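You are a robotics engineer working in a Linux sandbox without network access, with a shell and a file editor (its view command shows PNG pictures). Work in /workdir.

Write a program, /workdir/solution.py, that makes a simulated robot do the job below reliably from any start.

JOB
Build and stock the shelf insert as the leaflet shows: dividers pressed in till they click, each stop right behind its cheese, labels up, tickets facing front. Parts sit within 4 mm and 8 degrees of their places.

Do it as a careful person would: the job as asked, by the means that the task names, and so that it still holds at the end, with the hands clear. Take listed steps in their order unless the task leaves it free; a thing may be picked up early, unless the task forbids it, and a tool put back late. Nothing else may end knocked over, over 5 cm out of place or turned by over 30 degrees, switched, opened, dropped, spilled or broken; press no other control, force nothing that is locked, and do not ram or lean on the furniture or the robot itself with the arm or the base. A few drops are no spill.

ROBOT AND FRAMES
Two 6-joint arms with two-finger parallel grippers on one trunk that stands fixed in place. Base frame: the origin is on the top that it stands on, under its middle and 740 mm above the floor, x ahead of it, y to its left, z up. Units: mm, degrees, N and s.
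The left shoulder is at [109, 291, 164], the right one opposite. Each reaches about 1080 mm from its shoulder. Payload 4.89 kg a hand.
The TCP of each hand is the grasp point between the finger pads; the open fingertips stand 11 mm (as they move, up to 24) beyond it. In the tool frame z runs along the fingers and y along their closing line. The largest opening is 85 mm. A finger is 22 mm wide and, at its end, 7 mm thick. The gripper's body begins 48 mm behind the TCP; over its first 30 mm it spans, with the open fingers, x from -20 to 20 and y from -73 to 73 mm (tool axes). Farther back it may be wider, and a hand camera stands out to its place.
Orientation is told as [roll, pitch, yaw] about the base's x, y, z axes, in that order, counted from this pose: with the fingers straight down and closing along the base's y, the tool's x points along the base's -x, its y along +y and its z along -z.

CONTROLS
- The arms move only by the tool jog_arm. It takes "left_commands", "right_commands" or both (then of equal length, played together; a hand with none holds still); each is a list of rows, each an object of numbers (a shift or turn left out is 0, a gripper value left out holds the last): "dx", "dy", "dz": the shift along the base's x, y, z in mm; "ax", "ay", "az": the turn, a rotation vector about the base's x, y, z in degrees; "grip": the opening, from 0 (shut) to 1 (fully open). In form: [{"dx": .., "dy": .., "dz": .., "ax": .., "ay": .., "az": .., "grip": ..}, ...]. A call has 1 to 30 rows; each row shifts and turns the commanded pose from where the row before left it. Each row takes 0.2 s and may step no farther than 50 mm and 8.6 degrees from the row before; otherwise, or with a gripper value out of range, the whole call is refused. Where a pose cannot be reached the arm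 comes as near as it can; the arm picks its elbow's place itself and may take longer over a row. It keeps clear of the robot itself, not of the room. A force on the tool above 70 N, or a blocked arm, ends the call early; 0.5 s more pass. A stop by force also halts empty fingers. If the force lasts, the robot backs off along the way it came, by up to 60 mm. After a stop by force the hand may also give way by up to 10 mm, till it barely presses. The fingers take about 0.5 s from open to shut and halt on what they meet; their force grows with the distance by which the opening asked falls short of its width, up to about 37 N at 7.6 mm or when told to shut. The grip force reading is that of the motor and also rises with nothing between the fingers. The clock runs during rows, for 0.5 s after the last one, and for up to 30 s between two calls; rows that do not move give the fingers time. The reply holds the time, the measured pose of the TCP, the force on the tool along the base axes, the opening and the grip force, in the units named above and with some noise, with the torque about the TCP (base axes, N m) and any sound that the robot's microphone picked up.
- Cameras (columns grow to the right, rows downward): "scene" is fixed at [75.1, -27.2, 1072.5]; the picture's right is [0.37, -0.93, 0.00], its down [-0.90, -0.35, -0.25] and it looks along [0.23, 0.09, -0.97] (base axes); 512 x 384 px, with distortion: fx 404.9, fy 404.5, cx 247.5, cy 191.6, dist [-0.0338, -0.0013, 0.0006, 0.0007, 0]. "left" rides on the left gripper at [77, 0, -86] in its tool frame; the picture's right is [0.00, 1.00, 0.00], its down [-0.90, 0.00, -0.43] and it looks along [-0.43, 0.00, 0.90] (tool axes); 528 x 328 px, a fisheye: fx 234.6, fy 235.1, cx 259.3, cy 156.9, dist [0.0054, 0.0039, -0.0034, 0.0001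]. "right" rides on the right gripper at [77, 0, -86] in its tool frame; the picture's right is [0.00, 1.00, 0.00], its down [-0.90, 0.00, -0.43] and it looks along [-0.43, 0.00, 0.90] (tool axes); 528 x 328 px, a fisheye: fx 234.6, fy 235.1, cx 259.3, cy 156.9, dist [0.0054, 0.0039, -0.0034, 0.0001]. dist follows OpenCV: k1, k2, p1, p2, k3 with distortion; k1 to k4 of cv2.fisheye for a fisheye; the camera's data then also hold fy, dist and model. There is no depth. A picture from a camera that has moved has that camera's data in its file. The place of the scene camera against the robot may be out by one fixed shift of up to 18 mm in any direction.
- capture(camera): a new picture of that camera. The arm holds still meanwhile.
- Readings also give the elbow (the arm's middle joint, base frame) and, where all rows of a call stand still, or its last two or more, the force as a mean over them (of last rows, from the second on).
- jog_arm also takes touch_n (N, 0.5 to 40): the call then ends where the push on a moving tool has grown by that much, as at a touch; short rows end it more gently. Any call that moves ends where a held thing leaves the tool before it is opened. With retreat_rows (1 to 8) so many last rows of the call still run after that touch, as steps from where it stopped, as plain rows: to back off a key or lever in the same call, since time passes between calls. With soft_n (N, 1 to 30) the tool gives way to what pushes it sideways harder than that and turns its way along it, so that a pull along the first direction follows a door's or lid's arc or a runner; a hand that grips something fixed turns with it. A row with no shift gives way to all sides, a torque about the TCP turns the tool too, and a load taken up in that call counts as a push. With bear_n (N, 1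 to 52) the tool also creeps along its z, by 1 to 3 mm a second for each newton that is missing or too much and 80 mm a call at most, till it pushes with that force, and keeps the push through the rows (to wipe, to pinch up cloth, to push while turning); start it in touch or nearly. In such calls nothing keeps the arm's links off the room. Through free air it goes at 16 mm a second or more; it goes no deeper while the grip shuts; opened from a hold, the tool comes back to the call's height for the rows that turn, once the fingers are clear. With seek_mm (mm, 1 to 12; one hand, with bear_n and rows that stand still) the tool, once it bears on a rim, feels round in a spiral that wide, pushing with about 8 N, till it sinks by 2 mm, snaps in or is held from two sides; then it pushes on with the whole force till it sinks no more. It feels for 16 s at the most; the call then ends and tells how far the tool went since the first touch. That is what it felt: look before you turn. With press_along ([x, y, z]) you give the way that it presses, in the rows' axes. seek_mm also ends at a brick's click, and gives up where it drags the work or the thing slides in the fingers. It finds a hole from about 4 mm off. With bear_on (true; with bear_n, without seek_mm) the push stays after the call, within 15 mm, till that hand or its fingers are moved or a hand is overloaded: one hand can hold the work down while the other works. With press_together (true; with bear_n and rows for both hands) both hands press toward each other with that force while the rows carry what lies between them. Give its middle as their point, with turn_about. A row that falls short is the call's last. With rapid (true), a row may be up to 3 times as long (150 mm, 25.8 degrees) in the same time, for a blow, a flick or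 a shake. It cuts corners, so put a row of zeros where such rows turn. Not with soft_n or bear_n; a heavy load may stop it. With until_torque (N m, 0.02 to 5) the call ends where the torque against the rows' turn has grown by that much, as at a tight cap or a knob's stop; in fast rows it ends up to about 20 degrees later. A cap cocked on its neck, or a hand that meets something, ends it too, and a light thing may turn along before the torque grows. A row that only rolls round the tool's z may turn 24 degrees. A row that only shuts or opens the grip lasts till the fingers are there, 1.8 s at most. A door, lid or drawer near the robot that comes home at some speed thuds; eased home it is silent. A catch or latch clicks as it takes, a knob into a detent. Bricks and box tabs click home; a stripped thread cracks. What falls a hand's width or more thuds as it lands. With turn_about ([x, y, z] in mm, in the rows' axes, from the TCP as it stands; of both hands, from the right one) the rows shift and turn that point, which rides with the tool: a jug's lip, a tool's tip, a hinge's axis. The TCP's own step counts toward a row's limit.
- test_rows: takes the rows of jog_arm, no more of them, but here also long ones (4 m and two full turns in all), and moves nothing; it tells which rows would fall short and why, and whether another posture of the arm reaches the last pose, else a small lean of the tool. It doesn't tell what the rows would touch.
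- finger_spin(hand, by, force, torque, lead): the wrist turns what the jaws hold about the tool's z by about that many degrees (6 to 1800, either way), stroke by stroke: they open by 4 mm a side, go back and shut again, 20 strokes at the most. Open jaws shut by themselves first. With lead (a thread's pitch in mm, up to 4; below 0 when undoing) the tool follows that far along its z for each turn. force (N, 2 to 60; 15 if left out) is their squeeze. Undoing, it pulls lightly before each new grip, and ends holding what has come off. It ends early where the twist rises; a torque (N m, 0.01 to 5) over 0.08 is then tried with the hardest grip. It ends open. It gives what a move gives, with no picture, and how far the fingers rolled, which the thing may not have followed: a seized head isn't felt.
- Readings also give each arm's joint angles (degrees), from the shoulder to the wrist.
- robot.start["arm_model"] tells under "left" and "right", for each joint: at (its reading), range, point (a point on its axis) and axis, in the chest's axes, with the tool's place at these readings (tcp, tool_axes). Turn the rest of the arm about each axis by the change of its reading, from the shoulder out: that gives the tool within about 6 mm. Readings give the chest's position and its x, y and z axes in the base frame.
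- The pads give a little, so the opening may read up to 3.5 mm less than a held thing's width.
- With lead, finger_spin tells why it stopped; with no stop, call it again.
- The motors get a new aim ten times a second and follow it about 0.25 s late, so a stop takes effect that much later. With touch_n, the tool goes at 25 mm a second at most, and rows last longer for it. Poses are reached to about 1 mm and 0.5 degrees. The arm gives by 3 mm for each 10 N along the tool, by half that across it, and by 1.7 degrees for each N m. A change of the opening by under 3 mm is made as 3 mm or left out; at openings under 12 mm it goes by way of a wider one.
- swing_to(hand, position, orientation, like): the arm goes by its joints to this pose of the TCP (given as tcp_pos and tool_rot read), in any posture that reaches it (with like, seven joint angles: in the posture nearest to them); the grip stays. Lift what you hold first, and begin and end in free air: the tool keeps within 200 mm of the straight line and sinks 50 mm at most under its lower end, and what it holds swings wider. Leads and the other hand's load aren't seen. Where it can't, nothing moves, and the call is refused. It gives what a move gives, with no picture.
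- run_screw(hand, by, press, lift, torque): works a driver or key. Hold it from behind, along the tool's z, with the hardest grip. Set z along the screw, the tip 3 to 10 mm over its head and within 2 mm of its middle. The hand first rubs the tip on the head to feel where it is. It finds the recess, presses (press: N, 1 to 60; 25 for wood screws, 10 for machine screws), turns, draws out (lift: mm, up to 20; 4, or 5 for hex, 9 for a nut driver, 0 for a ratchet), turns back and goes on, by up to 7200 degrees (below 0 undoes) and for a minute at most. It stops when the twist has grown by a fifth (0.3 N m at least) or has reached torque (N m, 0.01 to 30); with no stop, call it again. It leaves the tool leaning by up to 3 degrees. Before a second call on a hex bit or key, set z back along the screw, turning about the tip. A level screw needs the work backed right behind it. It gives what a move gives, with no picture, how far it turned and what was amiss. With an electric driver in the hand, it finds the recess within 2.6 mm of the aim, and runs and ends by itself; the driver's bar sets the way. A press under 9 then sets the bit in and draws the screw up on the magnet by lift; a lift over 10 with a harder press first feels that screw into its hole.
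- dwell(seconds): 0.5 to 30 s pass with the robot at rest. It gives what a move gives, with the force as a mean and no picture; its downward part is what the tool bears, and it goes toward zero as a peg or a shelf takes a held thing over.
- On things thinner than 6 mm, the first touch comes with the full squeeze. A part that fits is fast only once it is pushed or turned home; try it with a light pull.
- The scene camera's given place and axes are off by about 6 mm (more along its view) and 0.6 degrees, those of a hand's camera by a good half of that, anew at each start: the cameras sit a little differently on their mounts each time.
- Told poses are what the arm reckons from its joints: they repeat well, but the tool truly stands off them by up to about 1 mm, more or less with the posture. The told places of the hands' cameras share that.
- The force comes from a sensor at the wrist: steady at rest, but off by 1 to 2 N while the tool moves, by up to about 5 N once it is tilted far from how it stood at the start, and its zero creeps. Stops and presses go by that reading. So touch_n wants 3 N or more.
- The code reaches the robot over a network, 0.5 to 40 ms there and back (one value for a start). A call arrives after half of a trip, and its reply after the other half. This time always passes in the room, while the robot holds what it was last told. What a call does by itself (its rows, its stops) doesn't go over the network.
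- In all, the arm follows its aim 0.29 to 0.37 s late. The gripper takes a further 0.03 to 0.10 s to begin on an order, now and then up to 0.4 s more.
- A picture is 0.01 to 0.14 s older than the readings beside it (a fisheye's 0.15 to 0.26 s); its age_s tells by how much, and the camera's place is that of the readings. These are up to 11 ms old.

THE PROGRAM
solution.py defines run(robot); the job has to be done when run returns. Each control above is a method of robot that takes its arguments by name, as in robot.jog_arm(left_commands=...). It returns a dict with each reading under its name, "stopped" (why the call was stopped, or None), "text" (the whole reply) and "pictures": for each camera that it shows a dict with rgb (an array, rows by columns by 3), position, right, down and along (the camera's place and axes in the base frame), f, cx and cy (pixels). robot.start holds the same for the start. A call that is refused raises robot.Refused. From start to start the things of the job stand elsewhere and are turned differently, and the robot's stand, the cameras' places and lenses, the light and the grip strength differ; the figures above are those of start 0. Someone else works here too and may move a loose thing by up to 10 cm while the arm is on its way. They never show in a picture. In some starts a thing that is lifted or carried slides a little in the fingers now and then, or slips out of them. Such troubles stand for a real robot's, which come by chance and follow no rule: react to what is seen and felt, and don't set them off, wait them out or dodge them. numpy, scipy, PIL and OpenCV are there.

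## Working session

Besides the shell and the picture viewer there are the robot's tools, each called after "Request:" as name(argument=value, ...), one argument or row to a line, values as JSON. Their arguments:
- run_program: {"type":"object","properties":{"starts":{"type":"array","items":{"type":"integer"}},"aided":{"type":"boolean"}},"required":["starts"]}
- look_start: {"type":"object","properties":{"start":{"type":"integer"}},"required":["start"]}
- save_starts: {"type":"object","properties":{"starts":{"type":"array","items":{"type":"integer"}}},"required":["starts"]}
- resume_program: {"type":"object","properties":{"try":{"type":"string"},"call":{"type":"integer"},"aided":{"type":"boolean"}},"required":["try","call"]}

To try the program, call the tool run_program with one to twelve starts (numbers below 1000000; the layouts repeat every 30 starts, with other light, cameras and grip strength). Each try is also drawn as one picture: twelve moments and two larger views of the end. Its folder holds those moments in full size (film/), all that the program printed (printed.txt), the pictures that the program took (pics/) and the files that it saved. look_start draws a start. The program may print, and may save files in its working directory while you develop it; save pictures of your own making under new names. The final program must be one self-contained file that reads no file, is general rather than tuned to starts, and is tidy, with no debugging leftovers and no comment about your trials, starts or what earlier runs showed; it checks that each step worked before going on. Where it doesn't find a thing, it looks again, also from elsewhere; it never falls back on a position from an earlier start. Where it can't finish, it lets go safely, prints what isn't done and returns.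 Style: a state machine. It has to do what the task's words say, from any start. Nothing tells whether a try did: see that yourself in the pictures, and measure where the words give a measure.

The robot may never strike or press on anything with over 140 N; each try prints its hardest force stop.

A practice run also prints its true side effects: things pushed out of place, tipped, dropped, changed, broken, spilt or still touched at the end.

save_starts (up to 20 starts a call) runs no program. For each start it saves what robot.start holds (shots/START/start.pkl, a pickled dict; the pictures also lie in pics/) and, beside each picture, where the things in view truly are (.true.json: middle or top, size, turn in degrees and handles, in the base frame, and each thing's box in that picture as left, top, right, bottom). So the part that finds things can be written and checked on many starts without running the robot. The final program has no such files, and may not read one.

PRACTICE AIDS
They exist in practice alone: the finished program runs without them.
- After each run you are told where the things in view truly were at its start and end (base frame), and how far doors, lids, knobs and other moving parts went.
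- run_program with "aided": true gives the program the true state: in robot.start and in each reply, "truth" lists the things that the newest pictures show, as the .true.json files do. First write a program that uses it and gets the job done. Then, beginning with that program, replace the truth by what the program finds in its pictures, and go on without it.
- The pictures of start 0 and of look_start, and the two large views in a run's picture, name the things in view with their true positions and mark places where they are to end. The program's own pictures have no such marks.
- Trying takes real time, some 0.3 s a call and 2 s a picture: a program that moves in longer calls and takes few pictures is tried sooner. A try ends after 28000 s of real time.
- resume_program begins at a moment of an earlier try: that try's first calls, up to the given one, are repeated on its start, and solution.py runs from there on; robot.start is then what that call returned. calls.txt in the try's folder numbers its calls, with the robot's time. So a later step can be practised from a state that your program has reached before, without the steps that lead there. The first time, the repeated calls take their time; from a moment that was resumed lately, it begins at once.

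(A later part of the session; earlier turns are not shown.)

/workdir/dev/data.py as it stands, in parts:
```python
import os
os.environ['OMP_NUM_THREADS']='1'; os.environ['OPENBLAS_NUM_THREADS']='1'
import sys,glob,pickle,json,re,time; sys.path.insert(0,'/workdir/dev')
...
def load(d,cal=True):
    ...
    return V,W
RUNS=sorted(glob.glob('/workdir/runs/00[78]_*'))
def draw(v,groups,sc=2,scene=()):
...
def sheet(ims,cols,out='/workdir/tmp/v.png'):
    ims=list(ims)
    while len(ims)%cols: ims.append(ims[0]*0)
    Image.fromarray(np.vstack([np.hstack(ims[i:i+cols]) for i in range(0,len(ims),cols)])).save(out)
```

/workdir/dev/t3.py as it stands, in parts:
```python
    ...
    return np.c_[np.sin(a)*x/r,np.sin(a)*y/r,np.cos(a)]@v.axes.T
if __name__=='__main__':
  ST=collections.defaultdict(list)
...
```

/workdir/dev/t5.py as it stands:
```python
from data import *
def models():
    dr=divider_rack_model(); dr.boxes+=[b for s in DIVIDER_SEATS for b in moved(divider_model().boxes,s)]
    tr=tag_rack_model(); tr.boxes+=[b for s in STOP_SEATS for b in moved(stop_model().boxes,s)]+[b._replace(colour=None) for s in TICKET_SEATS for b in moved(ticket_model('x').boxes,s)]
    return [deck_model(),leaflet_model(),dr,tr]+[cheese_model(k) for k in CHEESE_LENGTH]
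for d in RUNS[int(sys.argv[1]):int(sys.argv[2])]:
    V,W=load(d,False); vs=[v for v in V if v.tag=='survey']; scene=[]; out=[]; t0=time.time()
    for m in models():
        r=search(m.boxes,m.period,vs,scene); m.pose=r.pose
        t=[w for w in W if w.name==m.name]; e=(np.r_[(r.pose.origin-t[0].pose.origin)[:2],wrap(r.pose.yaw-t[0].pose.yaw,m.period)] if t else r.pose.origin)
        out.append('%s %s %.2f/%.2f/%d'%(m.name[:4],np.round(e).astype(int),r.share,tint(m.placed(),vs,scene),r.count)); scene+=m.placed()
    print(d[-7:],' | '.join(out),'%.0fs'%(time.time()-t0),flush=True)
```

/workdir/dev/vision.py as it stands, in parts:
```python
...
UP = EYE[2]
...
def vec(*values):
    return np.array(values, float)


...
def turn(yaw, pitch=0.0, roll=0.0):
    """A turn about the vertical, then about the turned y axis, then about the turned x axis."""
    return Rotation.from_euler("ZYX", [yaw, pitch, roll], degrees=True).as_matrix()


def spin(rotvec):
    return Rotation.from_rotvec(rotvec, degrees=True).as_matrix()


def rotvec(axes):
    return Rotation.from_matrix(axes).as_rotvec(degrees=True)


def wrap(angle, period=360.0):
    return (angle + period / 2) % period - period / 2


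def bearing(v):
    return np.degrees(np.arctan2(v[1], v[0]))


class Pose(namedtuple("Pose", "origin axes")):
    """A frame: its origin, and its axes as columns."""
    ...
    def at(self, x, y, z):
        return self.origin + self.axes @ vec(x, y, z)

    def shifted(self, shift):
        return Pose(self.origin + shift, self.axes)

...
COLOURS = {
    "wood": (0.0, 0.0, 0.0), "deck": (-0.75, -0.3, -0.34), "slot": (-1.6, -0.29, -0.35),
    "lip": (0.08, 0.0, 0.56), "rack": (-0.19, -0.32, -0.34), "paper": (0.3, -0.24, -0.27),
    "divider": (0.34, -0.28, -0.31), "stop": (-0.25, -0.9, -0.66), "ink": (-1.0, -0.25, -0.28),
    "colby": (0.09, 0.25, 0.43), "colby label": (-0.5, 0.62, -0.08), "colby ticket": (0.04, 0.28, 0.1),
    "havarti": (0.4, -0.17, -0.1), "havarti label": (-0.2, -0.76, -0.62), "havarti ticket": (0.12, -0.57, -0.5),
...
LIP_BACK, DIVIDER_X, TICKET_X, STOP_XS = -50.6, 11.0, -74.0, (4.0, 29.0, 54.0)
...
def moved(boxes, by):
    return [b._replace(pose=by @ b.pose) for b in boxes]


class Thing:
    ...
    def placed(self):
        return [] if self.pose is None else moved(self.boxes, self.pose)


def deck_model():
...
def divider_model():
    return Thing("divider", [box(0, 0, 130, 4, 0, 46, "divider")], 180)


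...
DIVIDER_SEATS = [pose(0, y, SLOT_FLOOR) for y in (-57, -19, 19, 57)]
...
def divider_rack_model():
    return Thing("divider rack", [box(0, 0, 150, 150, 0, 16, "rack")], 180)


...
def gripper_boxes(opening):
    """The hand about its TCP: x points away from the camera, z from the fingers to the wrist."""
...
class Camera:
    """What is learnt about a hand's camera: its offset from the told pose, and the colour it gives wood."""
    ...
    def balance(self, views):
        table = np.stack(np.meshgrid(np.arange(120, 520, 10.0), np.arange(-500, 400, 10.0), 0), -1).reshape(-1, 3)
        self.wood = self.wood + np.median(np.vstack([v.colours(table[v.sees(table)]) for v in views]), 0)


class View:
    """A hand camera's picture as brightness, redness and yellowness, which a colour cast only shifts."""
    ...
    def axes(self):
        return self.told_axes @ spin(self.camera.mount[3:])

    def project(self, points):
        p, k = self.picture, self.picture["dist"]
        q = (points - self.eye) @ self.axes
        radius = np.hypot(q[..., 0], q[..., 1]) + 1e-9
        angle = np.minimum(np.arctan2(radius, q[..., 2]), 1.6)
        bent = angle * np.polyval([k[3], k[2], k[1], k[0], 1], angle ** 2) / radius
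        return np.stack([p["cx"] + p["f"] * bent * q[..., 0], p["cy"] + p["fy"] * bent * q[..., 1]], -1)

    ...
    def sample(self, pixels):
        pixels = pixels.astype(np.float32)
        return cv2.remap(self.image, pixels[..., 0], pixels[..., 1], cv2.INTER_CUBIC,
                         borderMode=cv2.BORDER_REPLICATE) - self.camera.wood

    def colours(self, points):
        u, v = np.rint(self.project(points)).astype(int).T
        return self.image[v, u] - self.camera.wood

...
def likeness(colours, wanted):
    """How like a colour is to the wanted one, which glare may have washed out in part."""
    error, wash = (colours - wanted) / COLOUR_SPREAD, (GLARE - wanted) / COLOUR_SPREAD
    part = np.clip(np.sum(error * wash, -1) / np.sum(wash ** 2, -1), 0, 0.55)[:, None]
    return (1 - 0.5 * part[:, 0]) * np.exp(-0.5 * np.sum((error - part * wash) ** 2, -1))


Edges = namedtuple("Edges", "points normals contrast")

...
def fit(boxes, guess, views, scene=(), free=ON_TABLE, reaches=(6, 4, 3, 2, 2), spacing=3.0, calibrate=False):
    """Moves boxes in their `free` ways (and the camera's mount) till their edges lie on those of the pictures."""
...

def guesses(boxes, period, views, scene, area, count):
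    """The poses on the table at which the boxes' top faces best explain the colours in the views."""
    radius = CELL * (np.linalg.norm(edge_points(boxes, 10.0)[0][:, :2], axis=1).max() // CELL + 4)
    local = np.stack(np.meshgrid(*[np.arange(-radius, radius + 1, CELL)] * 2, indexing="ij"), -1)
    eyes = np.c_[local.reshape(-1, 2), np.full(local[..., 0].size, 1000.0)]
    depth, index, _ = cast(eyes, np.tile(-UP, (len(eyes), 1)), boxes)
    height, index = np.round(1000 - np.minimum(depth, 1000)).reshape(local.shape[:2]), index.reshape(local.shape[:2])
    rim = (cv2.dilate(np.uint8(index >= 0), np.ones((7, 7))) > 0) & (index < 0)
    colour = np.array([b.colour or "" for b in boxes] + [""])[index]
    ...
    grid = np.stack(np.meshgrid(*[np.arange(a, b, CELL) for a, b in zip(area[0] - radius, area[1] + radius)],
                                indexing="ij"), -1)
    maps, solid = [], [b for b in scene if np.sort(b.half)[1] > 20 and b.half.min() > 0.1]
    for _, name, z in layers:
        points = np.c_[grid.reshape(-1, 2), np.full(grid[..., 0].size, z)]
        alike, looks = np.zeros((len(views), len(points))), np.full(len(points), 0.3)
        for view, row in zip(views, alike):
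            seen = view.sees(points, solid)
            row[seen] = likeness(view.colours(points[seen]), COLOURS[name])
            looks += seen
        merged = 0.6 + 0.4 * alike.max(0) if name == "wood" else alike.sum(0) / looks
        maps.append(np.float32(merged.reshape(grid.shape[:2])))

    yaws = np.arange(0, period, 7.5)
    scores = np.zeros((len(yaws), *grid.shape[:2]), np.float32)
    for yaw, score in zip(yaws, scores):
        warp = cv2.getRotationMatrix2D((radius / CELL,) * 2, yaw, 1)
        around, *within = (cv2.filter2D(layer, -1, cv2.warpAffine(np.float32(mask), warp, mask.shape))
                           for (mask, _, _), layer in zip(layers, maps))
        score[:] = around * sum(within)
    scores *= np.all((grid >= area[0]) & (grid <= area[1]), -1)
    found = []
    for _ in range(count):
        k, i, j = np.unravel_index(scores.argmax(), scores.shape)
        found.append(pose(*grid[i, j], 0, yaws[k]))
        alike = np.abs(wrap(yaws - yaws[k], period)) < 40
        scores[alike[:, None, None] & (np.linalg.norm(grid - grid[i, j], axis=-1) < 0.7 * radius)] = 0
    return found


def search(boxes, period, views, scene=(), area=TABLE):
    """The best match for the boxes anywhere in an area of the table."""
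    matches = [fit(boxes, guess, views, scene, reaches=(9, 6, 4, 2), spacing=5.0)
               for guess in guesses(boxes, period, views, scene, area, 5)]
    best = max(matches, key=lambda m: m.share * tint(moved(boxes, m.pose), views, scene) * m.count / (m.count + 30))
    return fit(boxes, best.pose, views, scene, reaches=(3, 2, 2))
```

```bash
cd /workdir/dev && python3 - <<'E'
s=open('vision.py').read()
s=s.replace('''            row[seen] = likeness(view.colours(points[seen]), COLOURS[name])
''','''            colours = view.colours(points[seen])
            row[seen] = woodiness(colours) if name == "wood" else likeness(colours, COLOURS[name]) * (1 - woodiness(colours))
''')
s=s.replace('''Edges = namedtuple''','''def woodiness(colours):
    return np.exp(-0.5 * np.sum((colours / vec(0.6, 0.09, 0.11)) ** 2, -1))


Edges = namedtuple''')
s=s.replace("def guesses(boxes, period, views","def guesses(boxes, yaws, views").replace("    yaws = np.arange(0, period, 7.5)\n","")
s=s.replace("alike = np.abs(wrap(yaws - yaws[k], period)) < 40","alike = np.abs(wrap(yaws - yaws[k], yaws[-1] + 7.5 if yaws[0] == 0 else 360)) < 40")
s=s.replace("def search(boxes, period, views","def search(boxes, yaws, views").replace("guesses(boxes, period, views, scene, area, 5)","guesses(boxes, yaws, views, scene, area, 6)")
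open('vision.py','w').write(s)
s=open('t5.py').read()
s=s.replace("search(m.boxes,m.period,","search(m.boxes,np.arange(-30,31,7.5) if m.name=='leaflet' else np.arange(0,m.period,7.5),")
open('t5.py','w').write(s)
E
(python3 t5.py 0 6 > /tmp/a & python3 t5.py 6 11 > /tmp/b; wait; cat /tmp/a /tmp/b)
```

```text
start13 deck [ 3 -4  0] 0.72/0.84/4281 | leaf [ 2 -2  0] 0.62/0.50/1619 | divi [ 3 -5  1] 0.65/0.83/1925 | tag  [ 0 -4  0] 0.73/0.53/1399 | pest [ 4 -4  0] 0.64/0.74/253 | hava [ 4 -3  0] 0.79/0.65/339 | colb [ 1 -3  0] 0.64/0.45/366 16s
start18 deck [-1  4  0] 0.88/0.84/4382 | leaf [1 3 0] 0.61/0.50/1499 | divi [1 4 0] 0.90/0.82/1913 | tag  [ 0  3 -1] 0.80/0.64/1860 | pest [-1  4  1] 0.75/0.65/529 | hava [-2  3  1] 0.97/0.75/364 | colb [-1  3  1] 0.61/0.37/452 16s
start22 deck [-3 -5  0] 0.75/0.83/4120 | leaf [-2 -4  0] 0.60/0.52/1581 | divi [-1 -5  0] 0.77/0.82/1866 | tag  [-1 -5  0] 0.74/0.58/1804 | pest [-1 -5  0] 0.68/0.68/128 | hava [-4 -4  1] 0.93/0.71/225 | colb [-3 -4  2] 0.66/0.59/493 16s
_start0 deck [1 1 0] 0.92/0.85/4180 | leaf [1 2 1] 0.60/0.50/1530 | divi [0 1 0] 0.92/0.81/1628 | tag  [0 0 0] 0.84/0.64/1606 | pest [0 3 2] 0.69/0.40/221 | hava [ 0  0 -1] 0.93/0.77/497 | colb [0 1 1] 0.72/0.56/463 16s
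_start1 deck [-3  2  0] 0.82/0.83/4106 | leaf [-2  1  0] 0.62/0.50/1472 | divi [-3  2  1] 0.65/0.79/1604 | tag  [-2  2  0] 0.69/0.72/1863 | pest [-3  1  2] 0.77/0.61/328 | hava [-4  0  0] 0.85/0.62/185 | colb [-2  1  0] 0.73/0.45/566 17s
start11 deck [3 3 0] 0.76/0.80/3833 | leaf [8 1 0] 0.64/0.51/1292 | divi [4 5 0] 0.60/0.80/1887 | tag  [ 5  6 -1] 0.75/0.68/1816 | pest [2 1 1] 0.61/0.58/322 | hava [5 0 0] 0.78/0.74/382 | colb [-1  0  1] 0.63/0.27/452 18s
start19 deck [-6 -5  0] 0.91/0.84/4362 | leaf [-4 -5  0] 0.73/0.52/1506 | divi [-6 -4  0] 0.90/0.83/1598 | tag  [-5 -5  0] 0.93/0.66/1886 | pest [-5 -5  2] 0.76/0.66/531 | hava [-5 -5 -1] 0.96/0.72/402 | colb [-9 -5  2] 0.66/0.34/555 16s
start26 deck [0 3 0] 0.77/0.80/3821 | leaf [ 0  1 -1] 0.57/0.49/1281 | divi [2 4 0] 0.88/0.80/1908 | tag  [0 1 0] 0.63/0.63/1999 | pest [-1  3  3] 0.56/0.59/186 | hava [-1  2 -1] 0.75/0.77/411 | colb [ 0  1 -1] 0.64/0.55/674 16s
start29 deck [3 0 0] 0.81/0.83/4307 | leaf [102   6   0] 0.20/0.43/1610 | divi [ 3 -1  0] 0.87/0.75/1238 | tag  [ 2 -2  0] 0.76/0.55/1746 | pest [2 0 1] 0.63/0.57/472 | hava [3 0 0] 0.80/0.73/438 | colb [1 1 1] 0.66/0.39/584 16s
_start5 deck [3 4 0] 0.83/0.84/4168 | leaf [5 4 0] 0.54/0.52/1470 | divi [4 4 0] 0.68/0.81/1738 | tag  [ 4  6 -1] 0.65/0.61/1730 | pest [4 4 0] 0.62/0.46/425 | hava [3 4 0] 0.94/0.82/690 | colb [ 1  4 -2] 0.48/0.39/601 16s
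_start8 deck [-2 -7  0] 0.88/0.84/4412 | leaf [ 0 -8  0] 0.71/0.50/1537 | divi [-2 -7  0] 0.90/0.82/1582 | tag  [-2 -7  0] 0.88/0.68/1816 | pest [-1 -7  1] 0.64/0.55/357 | hava [-1 -7  0] 0.93/0.73/352 | colb [-6 -7  0] 0.51/0.45/612 18s
```

```bash
cd /workdir/dev && python3 - <<'E'
s=open('vision.py').read()
s=s.replace('''        around, *within = (cv2.filter2D(layer, -1, cv2.warpAffine(np.float32(mask), warp, mask.shape))
                           for (mask, _, _), layer in zip(layers, maps))''','''        around, *within = (cv2.filter2D(layer, -1, cv2.warpAffine(np.float32(mask), warp, mask.shape))
                           / mask.sum() ** 0.5 for (mask, _, _), layer in zip(layers, maps))''')
open('vision.py','w').write(s)
E
cat > arm.py <<'E'


# ------------------------------------------------------------------ moving

ROW_SHIFT, ROW_TURN, ROWS_PER_CALL = 45.0, 8.0, 30
WRIST_OFFSET, WRIST_RANGE = 133.0, 166.0
MAX_OPENING = 85.0


class Arm:
    """One arm. Its poses have z up the fingers and y along their closing line."""

    def __init__(self, robot, side):
        self.robot, self.side, self.sign = robot, side, 1 if side == "left" else -1
        self.base = vec(*robot.start["arm_model"][side]["point"][0][:2], 0)
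        self.camera, self.reply = Camera(), robot.start
        self.aim = self.pose

    def reading(self, name):
        return self.reply[f"{self.side}_{name}"]

    @property
    def pose(self):
        return Pose(vec(*self.reading("tcp_pos")), turn(*self.reading("tool_rot")[::-1]))

    @property
    def opening(self):
        return float(self.reading("width"))

    def heading(self, angle, radius):
        """The hand's yaw with the wrist in mid range."""
        return angle + self.sign * np.degrees(np.arcsin(min(1.0, WRIST_OFFSET / radius)))

    def polar(self, hand):
        """A pose as angle, radius and height about the arm's base, wrist angle and lean."""
        offset = hand.origin - self.base
        angle, radius = wrap(bearing(offset) - self.sign * 20) + self.sign * 20, np.hypot(*offset[:2])
        wrist = wrap(hand.yaw - self.heading(angle, radius))
        return vec(angle, radius, offset[2], wrist, *rotvec(turn(-hand.yaw) @ hand.axes))

    def unpolar(self, angle, radius, z, wrist=0.0, *lean):
        return Pose(self.base + turn(angle) @ vec(radius, 0, z),
                    turn(self.heading(angle, radius) + wrist) @ spin(lean or np.zeros(3)))

    def arc(self, start, goal, step=0.9):
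        """Poses along a way round the arm's base that never winds the wrist past its ends."""
        a, b = self.polar(start), self.polar(goal)
        length = np.linalg.norm([np.radians(b[0] - a[0]) * max(a[1], b[1]), *(b - a)[1:3]])
        swing = np.linalg.norm([b[0] + b[3] - a[0] - a[3], *(b - a)[4:]])
        count = int(max(length / ROW_SHIFT, swing / ROW_TURN) / step) + 1
        return [self.unpolar(*p) for p in np.linspace(a, b, count + 1)[1:]]

    def rows(self, poses, longest=ROW_SHIFT, widest=ROW_TURN):
        rows = []
        for start, goal in zip([self.aim, *poses], poses):
            twist = np.r_[goal.origin - start.origin, rotvec(goal.axes @ start.axes.T)]
            count = int(max(np.linalg.norm(twist[:3]) / longest, np.linalg.norm(twist[3:]) / widest)) + 1
            rows += [dict(zip(("dx", "dy", "dz", "ax", "ay", "az"), (twist / count).tolist())) for _ in range(count)]
        return rows

    def reaches(self, *poses):
        rows = self.rows(poses, 4000.0, 170.0)
        return "fall short" not in self.robot.test_rows(**{f"{self.side}_commands": rows})["text"]

    def jog(self, rows, **options):
        self.reply = self.robot.jog_arm(**{f"{self.side}_commands": rows}, **options)
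        return self.reply["stopped"]

    def move(self, *poses, opening=None, step=ROW_SHIFT, **options):
        """Goes straight from pose to pose; tells whether the hand got there."""
        rows = self.rows(poses, step) + [{"dz": 0.0}] * 2
        if opening is not None:
            rows[0]["grip"] = float(np.clip(opening / MAX_OPENING, 0, 1))
        stopped = any(self.jog(rows[i:i + ROWS_PER_CALL], **options) for i in range(0, len(rows), ROWS_PER_CALL))
        arrived = not stopped and np.linalg.norm(self.pose.origin - poses[-1].origin) < 4
        self.aim = poses[-1] if arrived else self.pose
        return arrived

    def travel(self, goal, opening=None):
        return self.move(*self.arc(self.aim, goal), opening=opening)

    def grip(self, opening):
        self.jog([{"grip": float(np.clip(opening / MAX_OPENING, 0, 1))}, {"dz": 0.0}, {"dz": 0.0}])

    def look(self):
        picture = self.robot.capture(camera=self.side)["pictures"][self.side]
        return View(picture, self.camera, moved(gripper_boxes(self.opening), self.pose))
E
cat > debug.py <<'E'


# ---- development only
import pickle as _pk, time as _tm
np.set_printoptions(precision=2, suppress=True, linewidth=200)
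_LOG = open('log.txt', 'w'); _VIEWS = []; _N = [0]
def log(*a): print(*a, file=_LOG, flush=True)
def P(p): return 'None' if p is None else '[%.1f %.1f %.1f|%.1f %.1f %.1f]' % (*p.origin, *Rotation.from_matrix(p.axes).as_euler('ZYX', degrees=True))
_jog = Arm.jog
def _jog2(self, rows, **o):
    r = _jog(self, rows, **o); t = self.reply['text']
    extra = [l for l in t.split('\n') if not l.startswith(('left_', 'right_', 't:', 'chest')) and l.strip()]
    log('   jog', self.side[0], len(rows), o or '', P(self.pose), 'w', self.opening, self.reading('grasp_force'), 'F', self.reading('wrist_force'), 't', self.reply['t'], ' / '.join(extra)[:330])
    return r
Arm.jog = _jog2
_look = Arm.look
def _look2(self):
    v = _look(self); log('   look', len(_VIEWS), self.side[0])
    p = dict(v.picture); p['rgb'] = cv2.imencode('.png', np.ascontiguousarray(p['rgb']))[1]
    _VIEWS.append(dict(pic=p, hand=self.side, pose=tuple(self.pose), opening=self.opening, cam=self.camera)); return v
Arm.look = _look2
_run = run
def run(robot):
    try: _run(robot)
    finally:
        for v in _VIEWS: c = v.pop('cam'); v['mount'] = c.mount; v['wood'] = c.wood
        _pk.dump(_VIEWS, open('views.pkl', 'wb'))
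E
cat > exp1.py <<'E'


def run(robot):
    L,R=Arm(robot,'left'),Arm(robot,'right')
    T=robot.start['truth']
    for a in (L,R): a.move(Pose(vec(min(a.aim.origin[0],450),a.aim.origin[1],max(a.aim.origin[2],350)),a.aim.axes))
    L.travel(L.unpolar(140,520,330))
    vs=[]
    for y in (100,-70,-240,-410): R.travel(pose(380,y,350,90)); vs.append(R.look())
    R.camera.balance(vs)
    deck=deck_model(); deck.pose=search(deck.boxes,np.arange(0,360,7.5),vs).pose; log('deck',P(deck.pose))
    for p in (pose(0,20,130,90),pose(20,0,130,0),pose(0,-20,130,-90)): R.travel(deck.pose@p); vs.append(R.look())
    m=fit(deck.boxes,deck.pose,vs,reaches=(12,8,5,3,2,2),calibrate=True); deck.pose=m.pose; log('deck',P(m.pose),m.share,R.camera.mount)
    rack=divider_rack_model(); dv=divider_model()
    full=lambda k:rack.boxes+[b for s in DIVIDER_SEATS[k:] for b in moved(dv.boxes,s)]
    rack.pose=search(full(0),np.arange(0,180,7.5),vs[:4],deck.placed()).pose
    if abs(rack.pose.yaw)>90: rack.pose=rack.pose@pose(yaw=180)
    done=[]
    OFF=[pose(),pose(0,1.5,0),pose(2.5,0,0),pose(0,0,0,1.5)]
    for k in range(4):
        log('== divider',k)
        seat=rack.pose@DIVIDER_SEATS[k]
        R.travel(seat@pose(0,0,120),opening=21); v=R.look()
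        m=fit(full(k),rack.pose,[v],deck.placed()); rack.pose=m.pose; seat=rack.pose@DIVIDER_SEATS[k]
        m2=fit(dv.boxes,seat,[v],moved(full(k+1),rack.pose),reaches=(2,2)); log('rack',P(m.pose),m.share,'plate',P(~seat@m2.pose),m2.share)
        R.move(seat@pose(0,0,80)); R.move(seat@pose(0,0,46),touch_n=8); R.grip(0)
        hold=~R.pose@seat; log('hold',P(hold)); hold=pose(hold.origin[0],0,hold.origin[2])
        R.move(seat@pose(0,0,130))
        slot=lambda:deck.pose@pose(DIVIDER_X,64*(k-1.5),6)
        R.travel(slot()@pose(0,0,70)@~hold); v=R.look()
        held=moved(dv.boxes,R.pose@hold)
        m=fit(deck.boxes,deck.pose,[v],held+done); log('deck',P(~deck.pose@m.pose),m.share); deck.pose=m.pose
        m=fit(dv.boxes,R.pose@hold,[v],deck.placed()+done,free=(0,1,2,4,5)); log('held',P(~(R.pose@hold)@m.pose),m.share)
        R.move(slot()@OFF[k]@pose(0,0,16)@~hold); log('at',P(~slot()@R.pose@hold))
        R.move(slot()@OFF[k]@pose(0,0,-4)@~hold,touch_n=5,step=3); log('at',P(~slot()@R.pose@hold))
        if (~slot()@R.pose@hold).origin[2]>9:
            R.jog([{'dz':0}]*3,bear_n=10,seek_mm=4); R.aim=R.pose; log('at',P(~slot()@R.pose@hold))
        for f in (15,30,48):
            R.jog([{'dz':0}]*5,bear_n=f); R.aim=R.pose; log('at',P(~slot()@R.pose@hold))
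        R.grip(18); R.move(R.aim.shifted(80*UP)); v=R.look()
        m=fit(dv.boxes,slot(),[v],deck.placed()+done,free=(0,1,2,4,5)); log('seated',P(~slot()@m.pose),m.share); done+=moved(dv.boxes,slot())
E
cat > build.py <<'E'
import sys
open('/workdir/solution.py','w').write(''.join(open('/workdir/dev/'+f+'.py').read() for f in sys.argv[1:]))
E
python3 build.py vision arm exp1 debug && python3 -c "import ast;ast.parse(open('/workdir/solution.py').read())"
```

```text
(no output)
```

Request:
run_program(
  starts=[10],
  aided=true,
)

```text
start 10: the program ran to its end; ended at 146 s after 84 calls; force stops 0; side effects: none; picture: runs/010_start10/film.png
truly, at the start (base frame, mm): lane stop middle [512.0, 210.0, 40.0], turned -71.0 degrees; colby ticket middle [485.0, 129.0, 27.0], turned -71.0 degrees; colby block middle [366.0, -375.0, 30.0], turned 167.0 degrees; lane stop middle [534.0, 146.0, 40.0], turned -71.0 degrees; havarti ticket middle [507.0, 65.0, 27.0], turned -71.0 degrees; havarti block middle [394.0, -488.0, 30.0], turned 76.0 degrees; lane stop middle [556.0, 81.0, 40.0], turned -71.0 degrees; pesto jack ticket middle [463.0, 193.0, 27.0], turned -71.0 degrees; pesto jack block middle [188.0, -242.0, 30.0], turned 110.0 degrees; lane divider middle [221.0, 145.0, 29.0], turned -73.0 degrees; lane divider middle [232.0, 109.0, 29.0], turned -73.0 degrees; lane divider middle [243.0, 73.0, 29.0], turned -73.0 degrees; lane divider middle [254.0, 36.0, 29.0], turned -73.0 degrees; shelf insert leaflet middle [650.0, -327.0, 133.0], turned -91.0 degrees; tag rack middle [510.0, 137.0, 9.0], turned -71.0 degrees; shelf deck middle [344.0, -140.0, 13.0], turned -90.0 degrees
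truly, at the end (base frame, mm): lane stop middle [512.0, 210.0, 40.0], turned -71.0 degrees; colby ticket middle [485.0, 129.0, 27.0], turned -71.0 degrees; colby block middle [366.0, -375.0, 30.0], turned 167.0 degrees; lane stop middle [534.0, 146.0, 40.0], turned -71.0 degrees; havarti ticket middle [507.0, 65.0, 27.0], turned -71.0 degrees; havarti block middle [394.0, -488.0, 30.0], turned 76.0 degrees; lane stop middle [556.0, 81.0, 40.0], turned -71.0 degrees; pesto jack ticket middle [463.0, 193.0, 27.0], turned -71.0 degrees; pesto jack block middle [188.0, -242.0, 30.0], turned 110.0 degrees; lane divider middle [361.0, -39.0, 30.0], turned -90.0 degrees; lane divider middle [361.0, -103.0, 30.0], turned -89.0 degrees; lane divider middle [243.0, 71.0, 29.0], turned -73.0 degrees; lane divider middle [362.0, -231.0, 30.0], turned -90.0 degrees; shelf deck middle [351.0, -135.0, 13.0], turned -90.0 degrees; divider rack middle [237.0, 89.0, 8.0], turned -73.0 degrees; tag rack middle [510.0, 137.0, 9.0], turned -71.0 degrees
```

```bash
cd /workdir && sed -n '/== divider 0/,$p' runs/010_start10/log.txt | cut -c1-420; grep deck runs/010_start10/log.txt | head -2
```

```text
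== divider 0
   jog r 17  [254.5 36.9 125.4|17.0 -0.2 0.1] w 21.1 0.1 F [-0.4, -0.1, -0.4] t 41.2 right joints allow a turn about the tool's z of: [140.0, -210.0]
   look 7 r
rack [236.4 91.4 0.0|16.9 0.0 0.0] 0.8347897100060478 plate [0.5 -0.3 0.0|-0.3 0.0 0.0] 0.8137049108476705
   jog r 3  [253.6 37.6 85.5|16.9 0.1 -0.1] w 21.1 0.1 F [-0.3, -0.6, -0.5] t 42.5 right joints allow a turn about the tool's z of: [140.0, -210.0]
   jog r 3 {'touch_n': 8} [253.4 37.3 51.6|16.9 0.1 -0.1] w 21.1 0.0 F [-0.5, -0.8, -0.3] t 44.9 right joints allow a turn about the tool's z of: [140.0, -210.0]
   jog r 3  [253.4 37.3 51.6|16.9 0.0 -0.1] w 4.1 33.0 F [-0.6, -0.3, 0.0] t 46.3 right joints allow a turn about the tool's z of: [140.0, -210.0]
hold [-0.6 -0.3 -45.6|-0.0 0.0 0.1]
   jog r 4  [253.4 37.3 135.6|16.9 0.1 -0.1] w 4.1 32.6 F [-0.9, 0.1, -0.8] t 47.7 right joints allow a turn about the tool's z of: [140.0, -210.0]
   jog r 11  [356.6 -235.5 120.6|-0.1 0.4 0.0] w 4.1 33.2 F [0.0, 0.4, -1.2] t 50.5 right joints allow a turn about the tool's z of: [160.0, -180.0]
   look 8 r
deck [-0.1 0.4 0.0|0.1 0.0 0.0] 0.7435548767595955
held [-0.8 -0.7 10.6|-0.1 -0.8 0.0] 0.7766499954653907
   jog r 4  [356.3 -234.8 66.9|0.0 0.0 0.1] w 4.1 32.8 F [-0.5, -0.3, -0.5] t 52.0 right joints allow a turn about the tool's z of: [160.0, -180.0]
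at [0.2 0.7 15.3|-0.1 0.0 0.1]
   jog r 9 {'touch_n': 5} [356.0 -235.2 52.4|-0.0 0.1 0.1] w 4.1 32.8 F [-2.1, -1.6, -1.8] t 53.9 right joints allow a turn about the tool's z of: [160.0, -180.0] / heard: snap / stopped in row 7 (right hand): the force on the tool changed by as much as was asked; the commanded pose now lies on the row's line, as far along as the tool got
at [-0.1 0.3 0.8|-0.1 0.1 0.1]
   jog r 5 {'bear_n': 15} [356.7 -235.0 52.5|0.1 0.1 -0.0] w 4.1 32.4 F [-6.2, -2.4, 14.4] t 55.5 right joints allow a turn about the tool's z of: [160.0, -180.0]
at [0.6 0.4 0.9|-0.0 0.1 0.0]
   jog r 5 {'bear_n': 30} [356.7 -235.0 52.4|0.1 0.1 -0.0] w 4.1 32.9 F [-9.5, -3.2, 29.2] t 57.1 right joints allow a turn about the tool's z of: [160.0, -180.0]
at [0.6 0.4 0.8|-0.0 0.1 0.0]
   jog r 5 {'bear_n': 48} [357.0 -235.2 51.3|0.1 -0.1 0.0] w 4.1 33.0 F [-13.6, -4.0, 45.0] t 58.7 right joints allow a turn about the tool's z of: [160.0, -180.0]
at [1.0 0.2 -0.3|-0.0 -0.1 0.0]
   jog r 3  [357.2 -235.2 51.1|0.1 -0.2 0.1] w 18.1 0.1 F [-0.6, -0.2, -0.1] t 60.6 right joints allow a turn about the tool's z of: [160.0, -180.0]
   jog r 4  [356.5 -234.9 115.4|0.1 0.1 -0.0] w 18.1 0.1 F [0.1, -0.4, -1.2] t 62.1 right joints allow a turn about the tool's z of: [160.0, -180.0]
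   look 9 r
seated [-2.6 -0.2 22.7|0.2 2.3 0.0] 0.8731535007290047
== divider 1
   jog r 12  [242.0 73.2 127.0|16.9 0.1 -0.0] w 20.9 0.0 F [0.0, -0.2, 0.0] t 65.1 right joints allow a turn about the tool's z of: [130.0, -210.0]
   look 10 r
rack [236.3 91.2 0.0|16.7 0.0 0.0] 0.854454819383355 plate [0.7 -0.2 0.0|-0.0 0.0 0.0] 0.9363672235996963
   jog r 3  [242.0 73.1 86.3|16.9 0.1 -0.0] w 20.9 0.0 F [-0.4, 0.0, -0.1] t 66.4 right joints allow a turn about the tool's z of: [130.0, -210.0]
   jog r 3 {'touch_n': 8} [241.9 73.0 52.7|16.9 0.1 -0.0] w 20.9 0.0 F [-0.9, -0.2, 0.0] t 68.8 right joints allow a turn about the tool's z of: [130.0, -210.0]
   jog r 3  [241.9 73.0 52.8|16.9 0.1 -0.0] w 4.1 33.2 F [-1.1, 0.4, -0.1] t 70.2 right joints allow a turn about the tool's z of: [130.0, -210.0]
hold [-0.1 0.1 -46.8|-0.2 -0.1 0.0]
   jog r 4  [242.0 73.2 136.5|16.9 0.1 -0.0] w 0.0 29.8 F [-1.4, 0.3, -0.1] t 71.6 right joints allow a turn about the tool's z of: [130.0, -210.0] / stopped in row 4 (right hand): the held thing left the tool; the commanded pose is now the measured one
   jog r 10  [354.9 -171.5 122.6|0.3 0.3 0.0] w 0.0 29.3 F [-0.4, -0.2, -0.6] t 74.2 right joints allow a turn about the tool's z of: [150.0, -190.0]
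   look 11 r
deck [1.1 0.4 0.0|0.1 0.0 0.0] 0.6586169045005489
held [-0.8 2.3 -2.7|1.9 -1.3 -0.0] 0.3155975672844903
   jog r 4  [356.7 -169.7 69.0|0.3 0.3 0.0] w 0.0 29.6 F [-0.5, -0.5, -0.4] t 75.7 right joints allow a turn about the tool's z of: [150.0, -190.0]
at [-0.1 1.3 16.2|0.0 0.3 0.0]
   jog r 9 {'touch_n': 5} [356.7 -169.8 48.4|0.3 0.3 0.0] w 0.0 30.4 F [-0.9, -0.7, 0.4] t 78.1 right joints allow a turn about the tool's z of: [150.0, -190.0]
at [-0.1 1.2 -4.4|0.0 0.3 0.0]
   jog r 5 {'bear_n': 15} [356.8 -169.4 42.3|0.3 0.0 0.0] w 0.0 26.5 F [-5.5, -2.6, 16.1] t 79.8 right joints allow a turn about the tool's z of: [150.0, -190.0]
at [0.3 1.6 -10.5|0.0 0.0 0.0]
   jog r 5 {'bear_n': 30} [356.8 -169.4 42.2|0.3 0.0 0.0] w 0.0 27.1 F [-8.9, -4.0, 29.9] t 81.4 right joints allow a turn about the tool's z of: [150.0, -190.0]
at [0.3 1.6 -10.6|0.0 0.0 0.0]
   jog r 5 {'bear_n': 48} [356.8 -169.4 42.2|0.3 0.0 0.0] w 0.0 26.1 F [-14.1, -6.0, 50.2] t 83.0 right joints allow a turn about the tool's z of: [150.0, -190.0]
at [0.3 1.6 -10.6|0.0 0.0 0.0]
   jog r 3  [356.6 -169.5 42.8|0.3 0.1 0.0] w 18.1 0.2 F [-1.1, -1.3, -0.3] t 85.4 right joints allow a turn about the tool's z of: [150.0, -190.0]
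   jog r 4  [356.1 -169.7 106.0|0.3 0.1 0.0] w 18.1 0.0 F [-0.2, -1.0, -0.6] t 86.8 right joints allow a turn about the tool's z of: [150.0, -190.0]
   look 12 r
seated [-1.0 3.0 -0.6|-0.3 -0.2 0.0] 0.35353535353535354
== divider 2
   jog r 11  [231.7 109.8 125.2|16.6 -0.1 -0.1] w 20.9 0.0 F [0.1, -0.2, -0.1] t 89.6 right joints allow a turn about the tool's z of: [130.0, -210.0]
   look 13 r
rack [237.0 90.2 0.0|16.7 0.0 0.0] 0.8076767467198319 plate [0.6 -0.1 0.0|-0.1 0.0 0.0] 0.9160787611424985
   jog r 3  [232.4 108.7 85.6|16.6 -0.1 -0.1] w 20.9 0.1 F [-0.9, -0.6, 0.4] t 90.9 right joints allow a turn about the tool's z of: [130.0, -210.0]
   jog r 3 {'touch_n': 8} [232.1 108.7 51.1|16.6 -0.1 -0.1] w 20.9 0.0 F [-1.3, 0.0, -0.5] t 93.3 right joints allow a turn about the tool's z of: [130.0, -210.0]
   jog r 3  [232.1 108.9 51.1|16.7 -0.1 0.0] w 4.1 33.2 F [-1.8, 0.9, 0.2] t 94.7 right joints allow a turn about the tool's z of: [130.0, -210.0]
hold [-0.7 -0.3 -45.1|-0.0 0.1 -0.0]
   jog r 4  [232.0 108.5 135.3|16.6 -0.1 -0.1] w 4.1 32.9 F [-0.6, -0.1, 0.1] t 96.1 right joints allow a turn about the tool's z of: [130.0, -210.0]
   jog r 9  [357.4 -106.5 120.7|0.3 0.0 -0.1] w 4.1 32.7 F [-1.0, -0.5, 0.0] t 98.5 right joints allow a turn about the tool's z of: [140.0, -200.0]
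   look 14 r
deck [-0.0 0.4 0.0|0.1 0.0 0.0] 0.6922265205470104
held [-1.1 -0.5 8.3|-0.1 0.0 0.0] 0.819242485017024
   jog r 4  [359.9 -106.7 66.9|0.3 0.0 -0.1] w 4.1 32.5 F [-0.5, -0.6, 0.2] t 100.1 right joints allow a turn about the tool's z of: [140.0, -200.0]
at [3.1 -0.2 15.8|-0.0 0.0 -0.1]
   jog r 9 {'touch_n': 5} [360.5 -106.4 63.1|0.3 0.0 -0.1] w 4.1 33.0 F [-0.2, 0.2, 0.6] t 101.3 right joints allow a turn about the tool's z of: [140.0, -200.0] / stopped in row 3 (right hand): the force on the tool changed by as much as was asked; the commanded pose now lies on the row's line, as far along as the tool got
at [3.7 0.1 12.0|-0.0 0.0 -0.1]
   jog r 3 {'bear_n': 10, 'seek_mm': 4} [361.9 -103.0 51.5|0.4 1.6 -0.1] w 4.1 33.6 F [-1.5, -1.3, 0.3] t 109.6 right joints allow a turn about the tool's z of: [140.0, -200.0] / the right tool went since the first touch: [2.2, 3.3, -10.9] / heard: snap / stopped in row 3 (right hand): it sank and bears again, or is held from two sides; the commanded pose is now the measured one
at [3.8 3.5 0.4|0.1 1.6 -0.1]
   jog r 5 {'bear_n': 15} [362.0 -103.0 51.5|0.4 1.7 -0.1] w 4.1 32.6 F [-5.2, -3.6, 14.1] t 111.2 right joints allow a turn about the tool's z of: [140.0, -200.0]
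at [3.9 3.5 0.4|0.1 1.7 -0.1]
   jog r 5 {'bear_n': 30} [362.0 -102.9 51.4|0.4 1.7 -0.1] w 4.1 33.2 F [-9.1, -5.8, 30.6] t 112.8 right joints allow a turn about the tool's z of: [140.0, -200.0]
at [3.9 3.6 0.3|0.1 1.7 -0.1]
   jog r 5 {'bear_n': 48} [362.6 -102.8 50.2|0.4 1.5 -0.1] w 4.1 33.7 F [-12.0, -7.6, 47.0] t 114.4 right joints allow a turn about the tool's z of: [140.0, -200.0]
at [4.6 3.7 -0.9|0.1 1.5 -0.1]
   jog r 3  [362.5 -103.0 50.2|0.4 1.5 -0.1] w 18.1 0.0 F [-1.3, -0.4, 0.1] t 116.3 right joints allow a turn about the tool's z of: [140.0, -200.0]
   jog r 4  [361.2 -102.8 113.0|0.4 1.5 -0.1] w 18.1 0.0 F [-0.3, -0.8, 0.2] t 117.7 right joints allow a turn about the tool's z of: [140.0, -200.0]
   look 15 r
seated [-0.6 2.8 22.8|0.2 2.3 -0.0] 0.877509498336595
== divider 3
   jog r 10  [220.4 144.5 125.9|16.6 0.2 -0.2] w 20.9 0.0 F [-1.2, -0.1, -0.2] t 120.3 right joints allow a turn about the tool's z of: [130.0, -220.0]
   look 16 r
rack [236.6 90.0 0.0|16.7 0.0 0.0] 0.8035298632250751 plate [0.5 -0.1 0.0|-0.1 0.0 0.0] 0.7786348848677812
   jog r 3  [220.7 144.3 86.6|16.6 0.2 -0.2] w 20.9 0.1 F [-0.2, -0.8, 0.4] t 121.6 right joints allow a turn about the tool's z of: [130.0, -220.0]
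   jog r 3 {'touch_n': 8} [220.7 144.4 52.0|16.6 0.2 -0.2] w 20.9 0.1 F [-0.7, -1.6, 0.3] t 124.0 right joints allow a turn about the tool's z of: [130.0, -220.0]
   jog r 3  [220.7 144.5 52.0|16.6 0.2 -0.2] w 4.1 32.9 F [-0.6, -0.5, -0.7] t 125.4 right joints allow a turn about the tool's z of: [130.0, -220.0]
hold [-0.3 0.3 -46.0|0.1 -0.2 0.2]
   jog r 4  [220.6 144.5 136.2|16.6 0.3 -0.2] w 4.1 32.9 F [-1.0, 0.0, 0.0] t 126.8 right joints allow a turn about the tool's z of: [130.0, -220.0]
   jog r 9  [356.4 -42.5 122.1|0.5 0.0 0.0] w 4.1 33.4 F [-1.6, -0.3, -0.7] t 129.2 right joints allow a turn about the tool's z of: [140.0, -210.0]
   look 17 r
deck [4.8 3.2 0.0|-0.1 0.0 0.0] 0.6434883049157032
held [-0.6 -1.0 9.2|-0.2 -1.0 0.0] 0.750259567302073
   jog r 4  [361.6 -39.5 68.8|1.5 0.0 0.0] w 4.1 33.2 F [-1.0, -0.9, 0.9] t 130.8 right joints allow a turn about the tool's z of: [140.0, -200.0]
at [0.6 -0.2 16.8|1.3 0.0 0.0]
   jog r 9 {'touch_n': 5} [362.2 -39.2 64.1|1.5 0.0 0.0] w 4.1 33.4 F [-0.9, -0.8, -0.2] t 132.0 right joints allow a turn about the tool's z of: [140.0, -200.0] / stopped in row 4 (right hand): the force on the tool changed by as much as was asked; the commanded pose now lies on the row's line, as far along as the tool got
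at [1.2 0.1 12.1|1.3 0.0 0.0]
   jog r 3 {'bear_n': 10, 'seek_mm': 4} [360.9 -38.2 53.0|0.3 -0.2 0.2] w 4.1 33.4 F [-0.3, 0.6, 0.2] t 137.1 right joints allow a turn about the tool's z of: [140.0, -210.0] / the right tool went since the first touch: [-1.3, 0.8, -10.9] / heard: snap / stopped in row 3 (right hand): it sank and bears again, or is held from two sides; the commanded pose is now the measured one
at [0.1 1.3 1.0|0.1 -0.2 0.2]
   jog r 5 {'bear_n': 15} [360.9 -38.1 53.0|0.2 -0.2 0.1] w 4.1 33.0 F [-4.2, -2.3, 16.0] t 138.7 right joints allow a turn about the tool's z of: [140.0, -210.0]
at [0.1 1.3 1.0|-0.0 -0.2 0.1]
   jog r 5 {'bear_n': 30} [360.9 -38.1 53.0|0.2 -0.2 0.1] w 4.1 33.0 F [-7.5, -5.7, 31.9] t 140.3 right joints allow a turn about the tool's z of: [140.0, -210.0]
at [0.1 1.3 1.0|-0.0 -0.2 0.1]
   jog r 5 {'bear_n': 48} [361.1 -38.2 52.5|0.2 -0.4 0.2] w 4.1 33.3 F [-10.9, -7.8, 46.7] t 142.0 right joints allow a turn about the tool's z of: [140.0, -210.0]
at [0.5 1.3 0.5|-0.0 -0.4 0.2]
   jog r 3  [361.0 -38.3 52.5|0.2 -0.4 0.1] w 18.1 0.1 F [-0.3, 0.0, -0.2] t 144.2 right joints allow a turn about the tool's z of: [140.0, -210.0]
   jog r 4  [360.8 -38.4 114.3|0.2 -0.4 0.1] w 18.1 0.0 F [-0.8, 0.0, -0.2] t 145.6 right joints allow a turn about the tool's z of: [140.0, -210.0]
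   look 18 r
seated [-3.2 0.3 17.8|-0.0 1.7 0.0] 0.7250408867041316
deck [339.8 -144.2 0.0|0.2 0.0 0.0]
deck [344.3 -139.8 0.0|0.0 0.0 0.0] 0.8362792687568479 [-4.22 -1.56  1.95 -0.63 -0.1   0.29]
```

```bash
cd /workdir/dev && cat > views.py <<'E'
import os
os.environ['OMP_NUM_THREADS']='1'; os.environ['OPENBLAS_NUM_THREADS']='1'
import sys,glob,pickle,json,re,time; sys.path.insert(0,'/workdir/dev')
from vision import *
from PIL import Image
from data import draw,sheet
def loadviews(d):
    if not d.startswith('/'): d=glob.glob('/workdir/runs/'+d+'*')[0]
    V=[]; cams={}
    for s in pickle.load(open(d+'/views.pkl','rb')):
        c=cams.setdefault(s['hand'],Camera()); c.mount=s['mount']; c.wood=s['wood']
        p=dict(s['pic']); p['rgb']=cv2.imdecode(p['rgb'],1); hp=Pose(*s['pose'])
        v=View(p,c,moved(gripper_boxes(s['opening']),hp)); v.hand=hp; v.side=s['hand']; v.opening=s['opening']; V.append(v)
    return V
if __name__=='__main__':
    V=loadviews(sys.argv[1]); idx=eval(sys.argv[2]); sc=float(sys.argv[3]) if len(sys.argv)>3 else 1; cols=int(sys.argv[4]) if len(sys.argv)>4 else 3
    crop=eval(sys.argv[5]) if len(sys.argv)>5 else (0,528,0,328)
    ims=[]
    for i in idx:
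        im=cv2.resize(np.ascontiguousarray(V[i].picture['rgb'][crop[2]:crop[3],crop[0]:crop[1]]),None,fx=sc,fy=sc,interpolation=cv2.INTER_CUBIC); cv2.putText(im,str(i),(5,15),0,0.5,(255,255,0),1); ims.append(im)
    sheet(ims,cols)
E
python3 views.py 010 "[7,8,9,13,14,17]" 2 3 "(140,390,0,300)"
```

```text
(no output)
```

View /workdir/tmp/v.png

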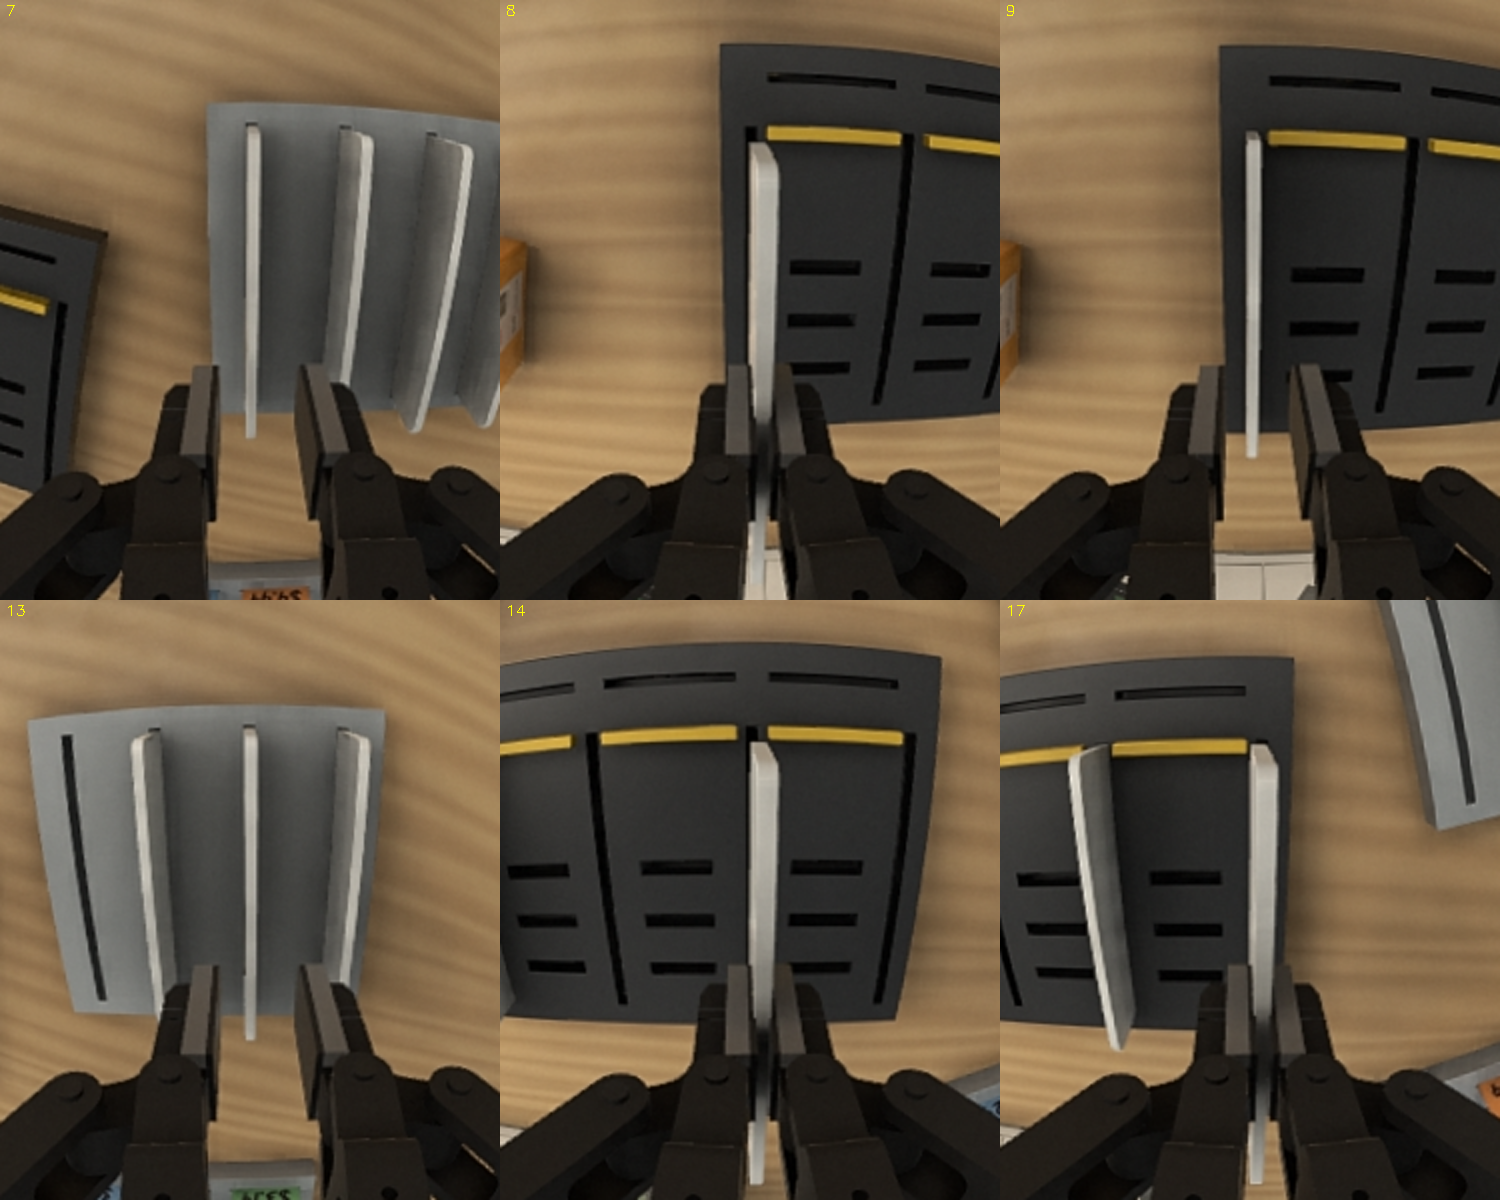

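```bash
cd /workdir/dev && cat > t7.py <<'E'
from views import *
from data import np
V=loadviews('010')
def P(p): return '[%.1f %.1f %.1f|%.1f %.1f %.1f]' % (*p.origin, *Rotation.from_matrix(p.axes).as_euler('ZYX', degrees=True))
dv=divider_model(); deck=deck_model()
for i,h,dp in ((8,(-.6,-45.6),(344.3,-139.6)),(14,(-.7,-45.1),(345.4,-139)),(17,(-.3,-46),(350,-135.6))):
    v=V[i]; hp=v.hand@pose(h[0],0,h[1]); deck.pose=pose(*dp)
    for fr in ((1,),(0,1),(0,1,5),(0,1,3,5),(0,1,4,5)):
        m=fit(dv.boxes,hp,[v],deck.placed(),free=fr,reaches=(3,2,2),spacing=1.5); print(i,fr,P(~hp@m.pose),'%.2f'%m.share,m.count)
    # width of the top edge
    for x in (-55,-40,-25):
        ys=np.arange(-5,5.01,.1); pts=np.array([hp.at(x,y,46) for y in ys]); pr=v.sample(v.project(pts)[None])[0,:,0]; e=np.exp(pr); mid=(e.max()+e.min())/2; on=ys[e>mid]; print('  x',x,'edges',on[0].round(2),on[-1].round(2))
E
python3 t7.py
```

```text
8 (1,) [0.0 0.0 0.0|0.0 0.0 0.0] 0.74 128
8 (0, 1) [0.0 -0.0 0.0|0.0 0.0 0.0] 0.73 128
8 (0, 1, 5) [-0.1 -0.2 0.0|0.3 0.0 0.0] 0.53 127
8 (0, 1, 3, 5) [0.3 -0.4 0.0|-0.1 -0.0 -0.8] 0.74 134
8 (0, 1, 4, 5) [0.1 -0.2 0.0|0.3 -0.3 -0.0] 0.53 126
  x -55 edges -2.9 2.1
  x -40 edges -3.0 2.0
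  x -25 edges -3.0 2.1
14 (1,) [-0.0 0.1 0.0|0.0 0.0 0.0] 0.80 127
14 (0, 1) [-0.4 0.0 0.0|0.0 0.0 0.0] 0.80 127
14 (0, 1, 5) [-0.4 0.0 0.0|0.0 0.0 0.0] 0.80 128
14 (0, 1, 3, 5) [-0.2 -0.3 -0.0|-0.0 -0.0 -0.6] 0.80 131
14 (0, 1, 4, 5) [-0.6 0.1 0.0|0.0 0.5 0.0] 0.81 129
  x -55 edges -2.8 2.0
  x -40 edges -2.9 2.0
  x -25 edges -3.0 2.0
17 (1,) [-0.0 -0.3 0.0|0.0 0.0 0.0] 0.74 123
17 (0, 1) [0.1 -0.3 0.0|0.0 0.0 0.0] 0.74 124
17 (0, 1, 5) [0.1 -0.5 0.0|-0.2 0.0 0.0] 0.73 123
17 (0, 1, 3, 5) [0.1 -0.8 0.0|-0.1 -0.0 -0.7] 0.74 127
17 (0, 1, 4, 5) [0.1 -0.6 0.0|-0.3 0.1 -0.0] 0.73 123
  x -55 edges -3.3 1.6
  x -40 edges -3.4 1.6
  x -25 edges -3.4 1.5
```

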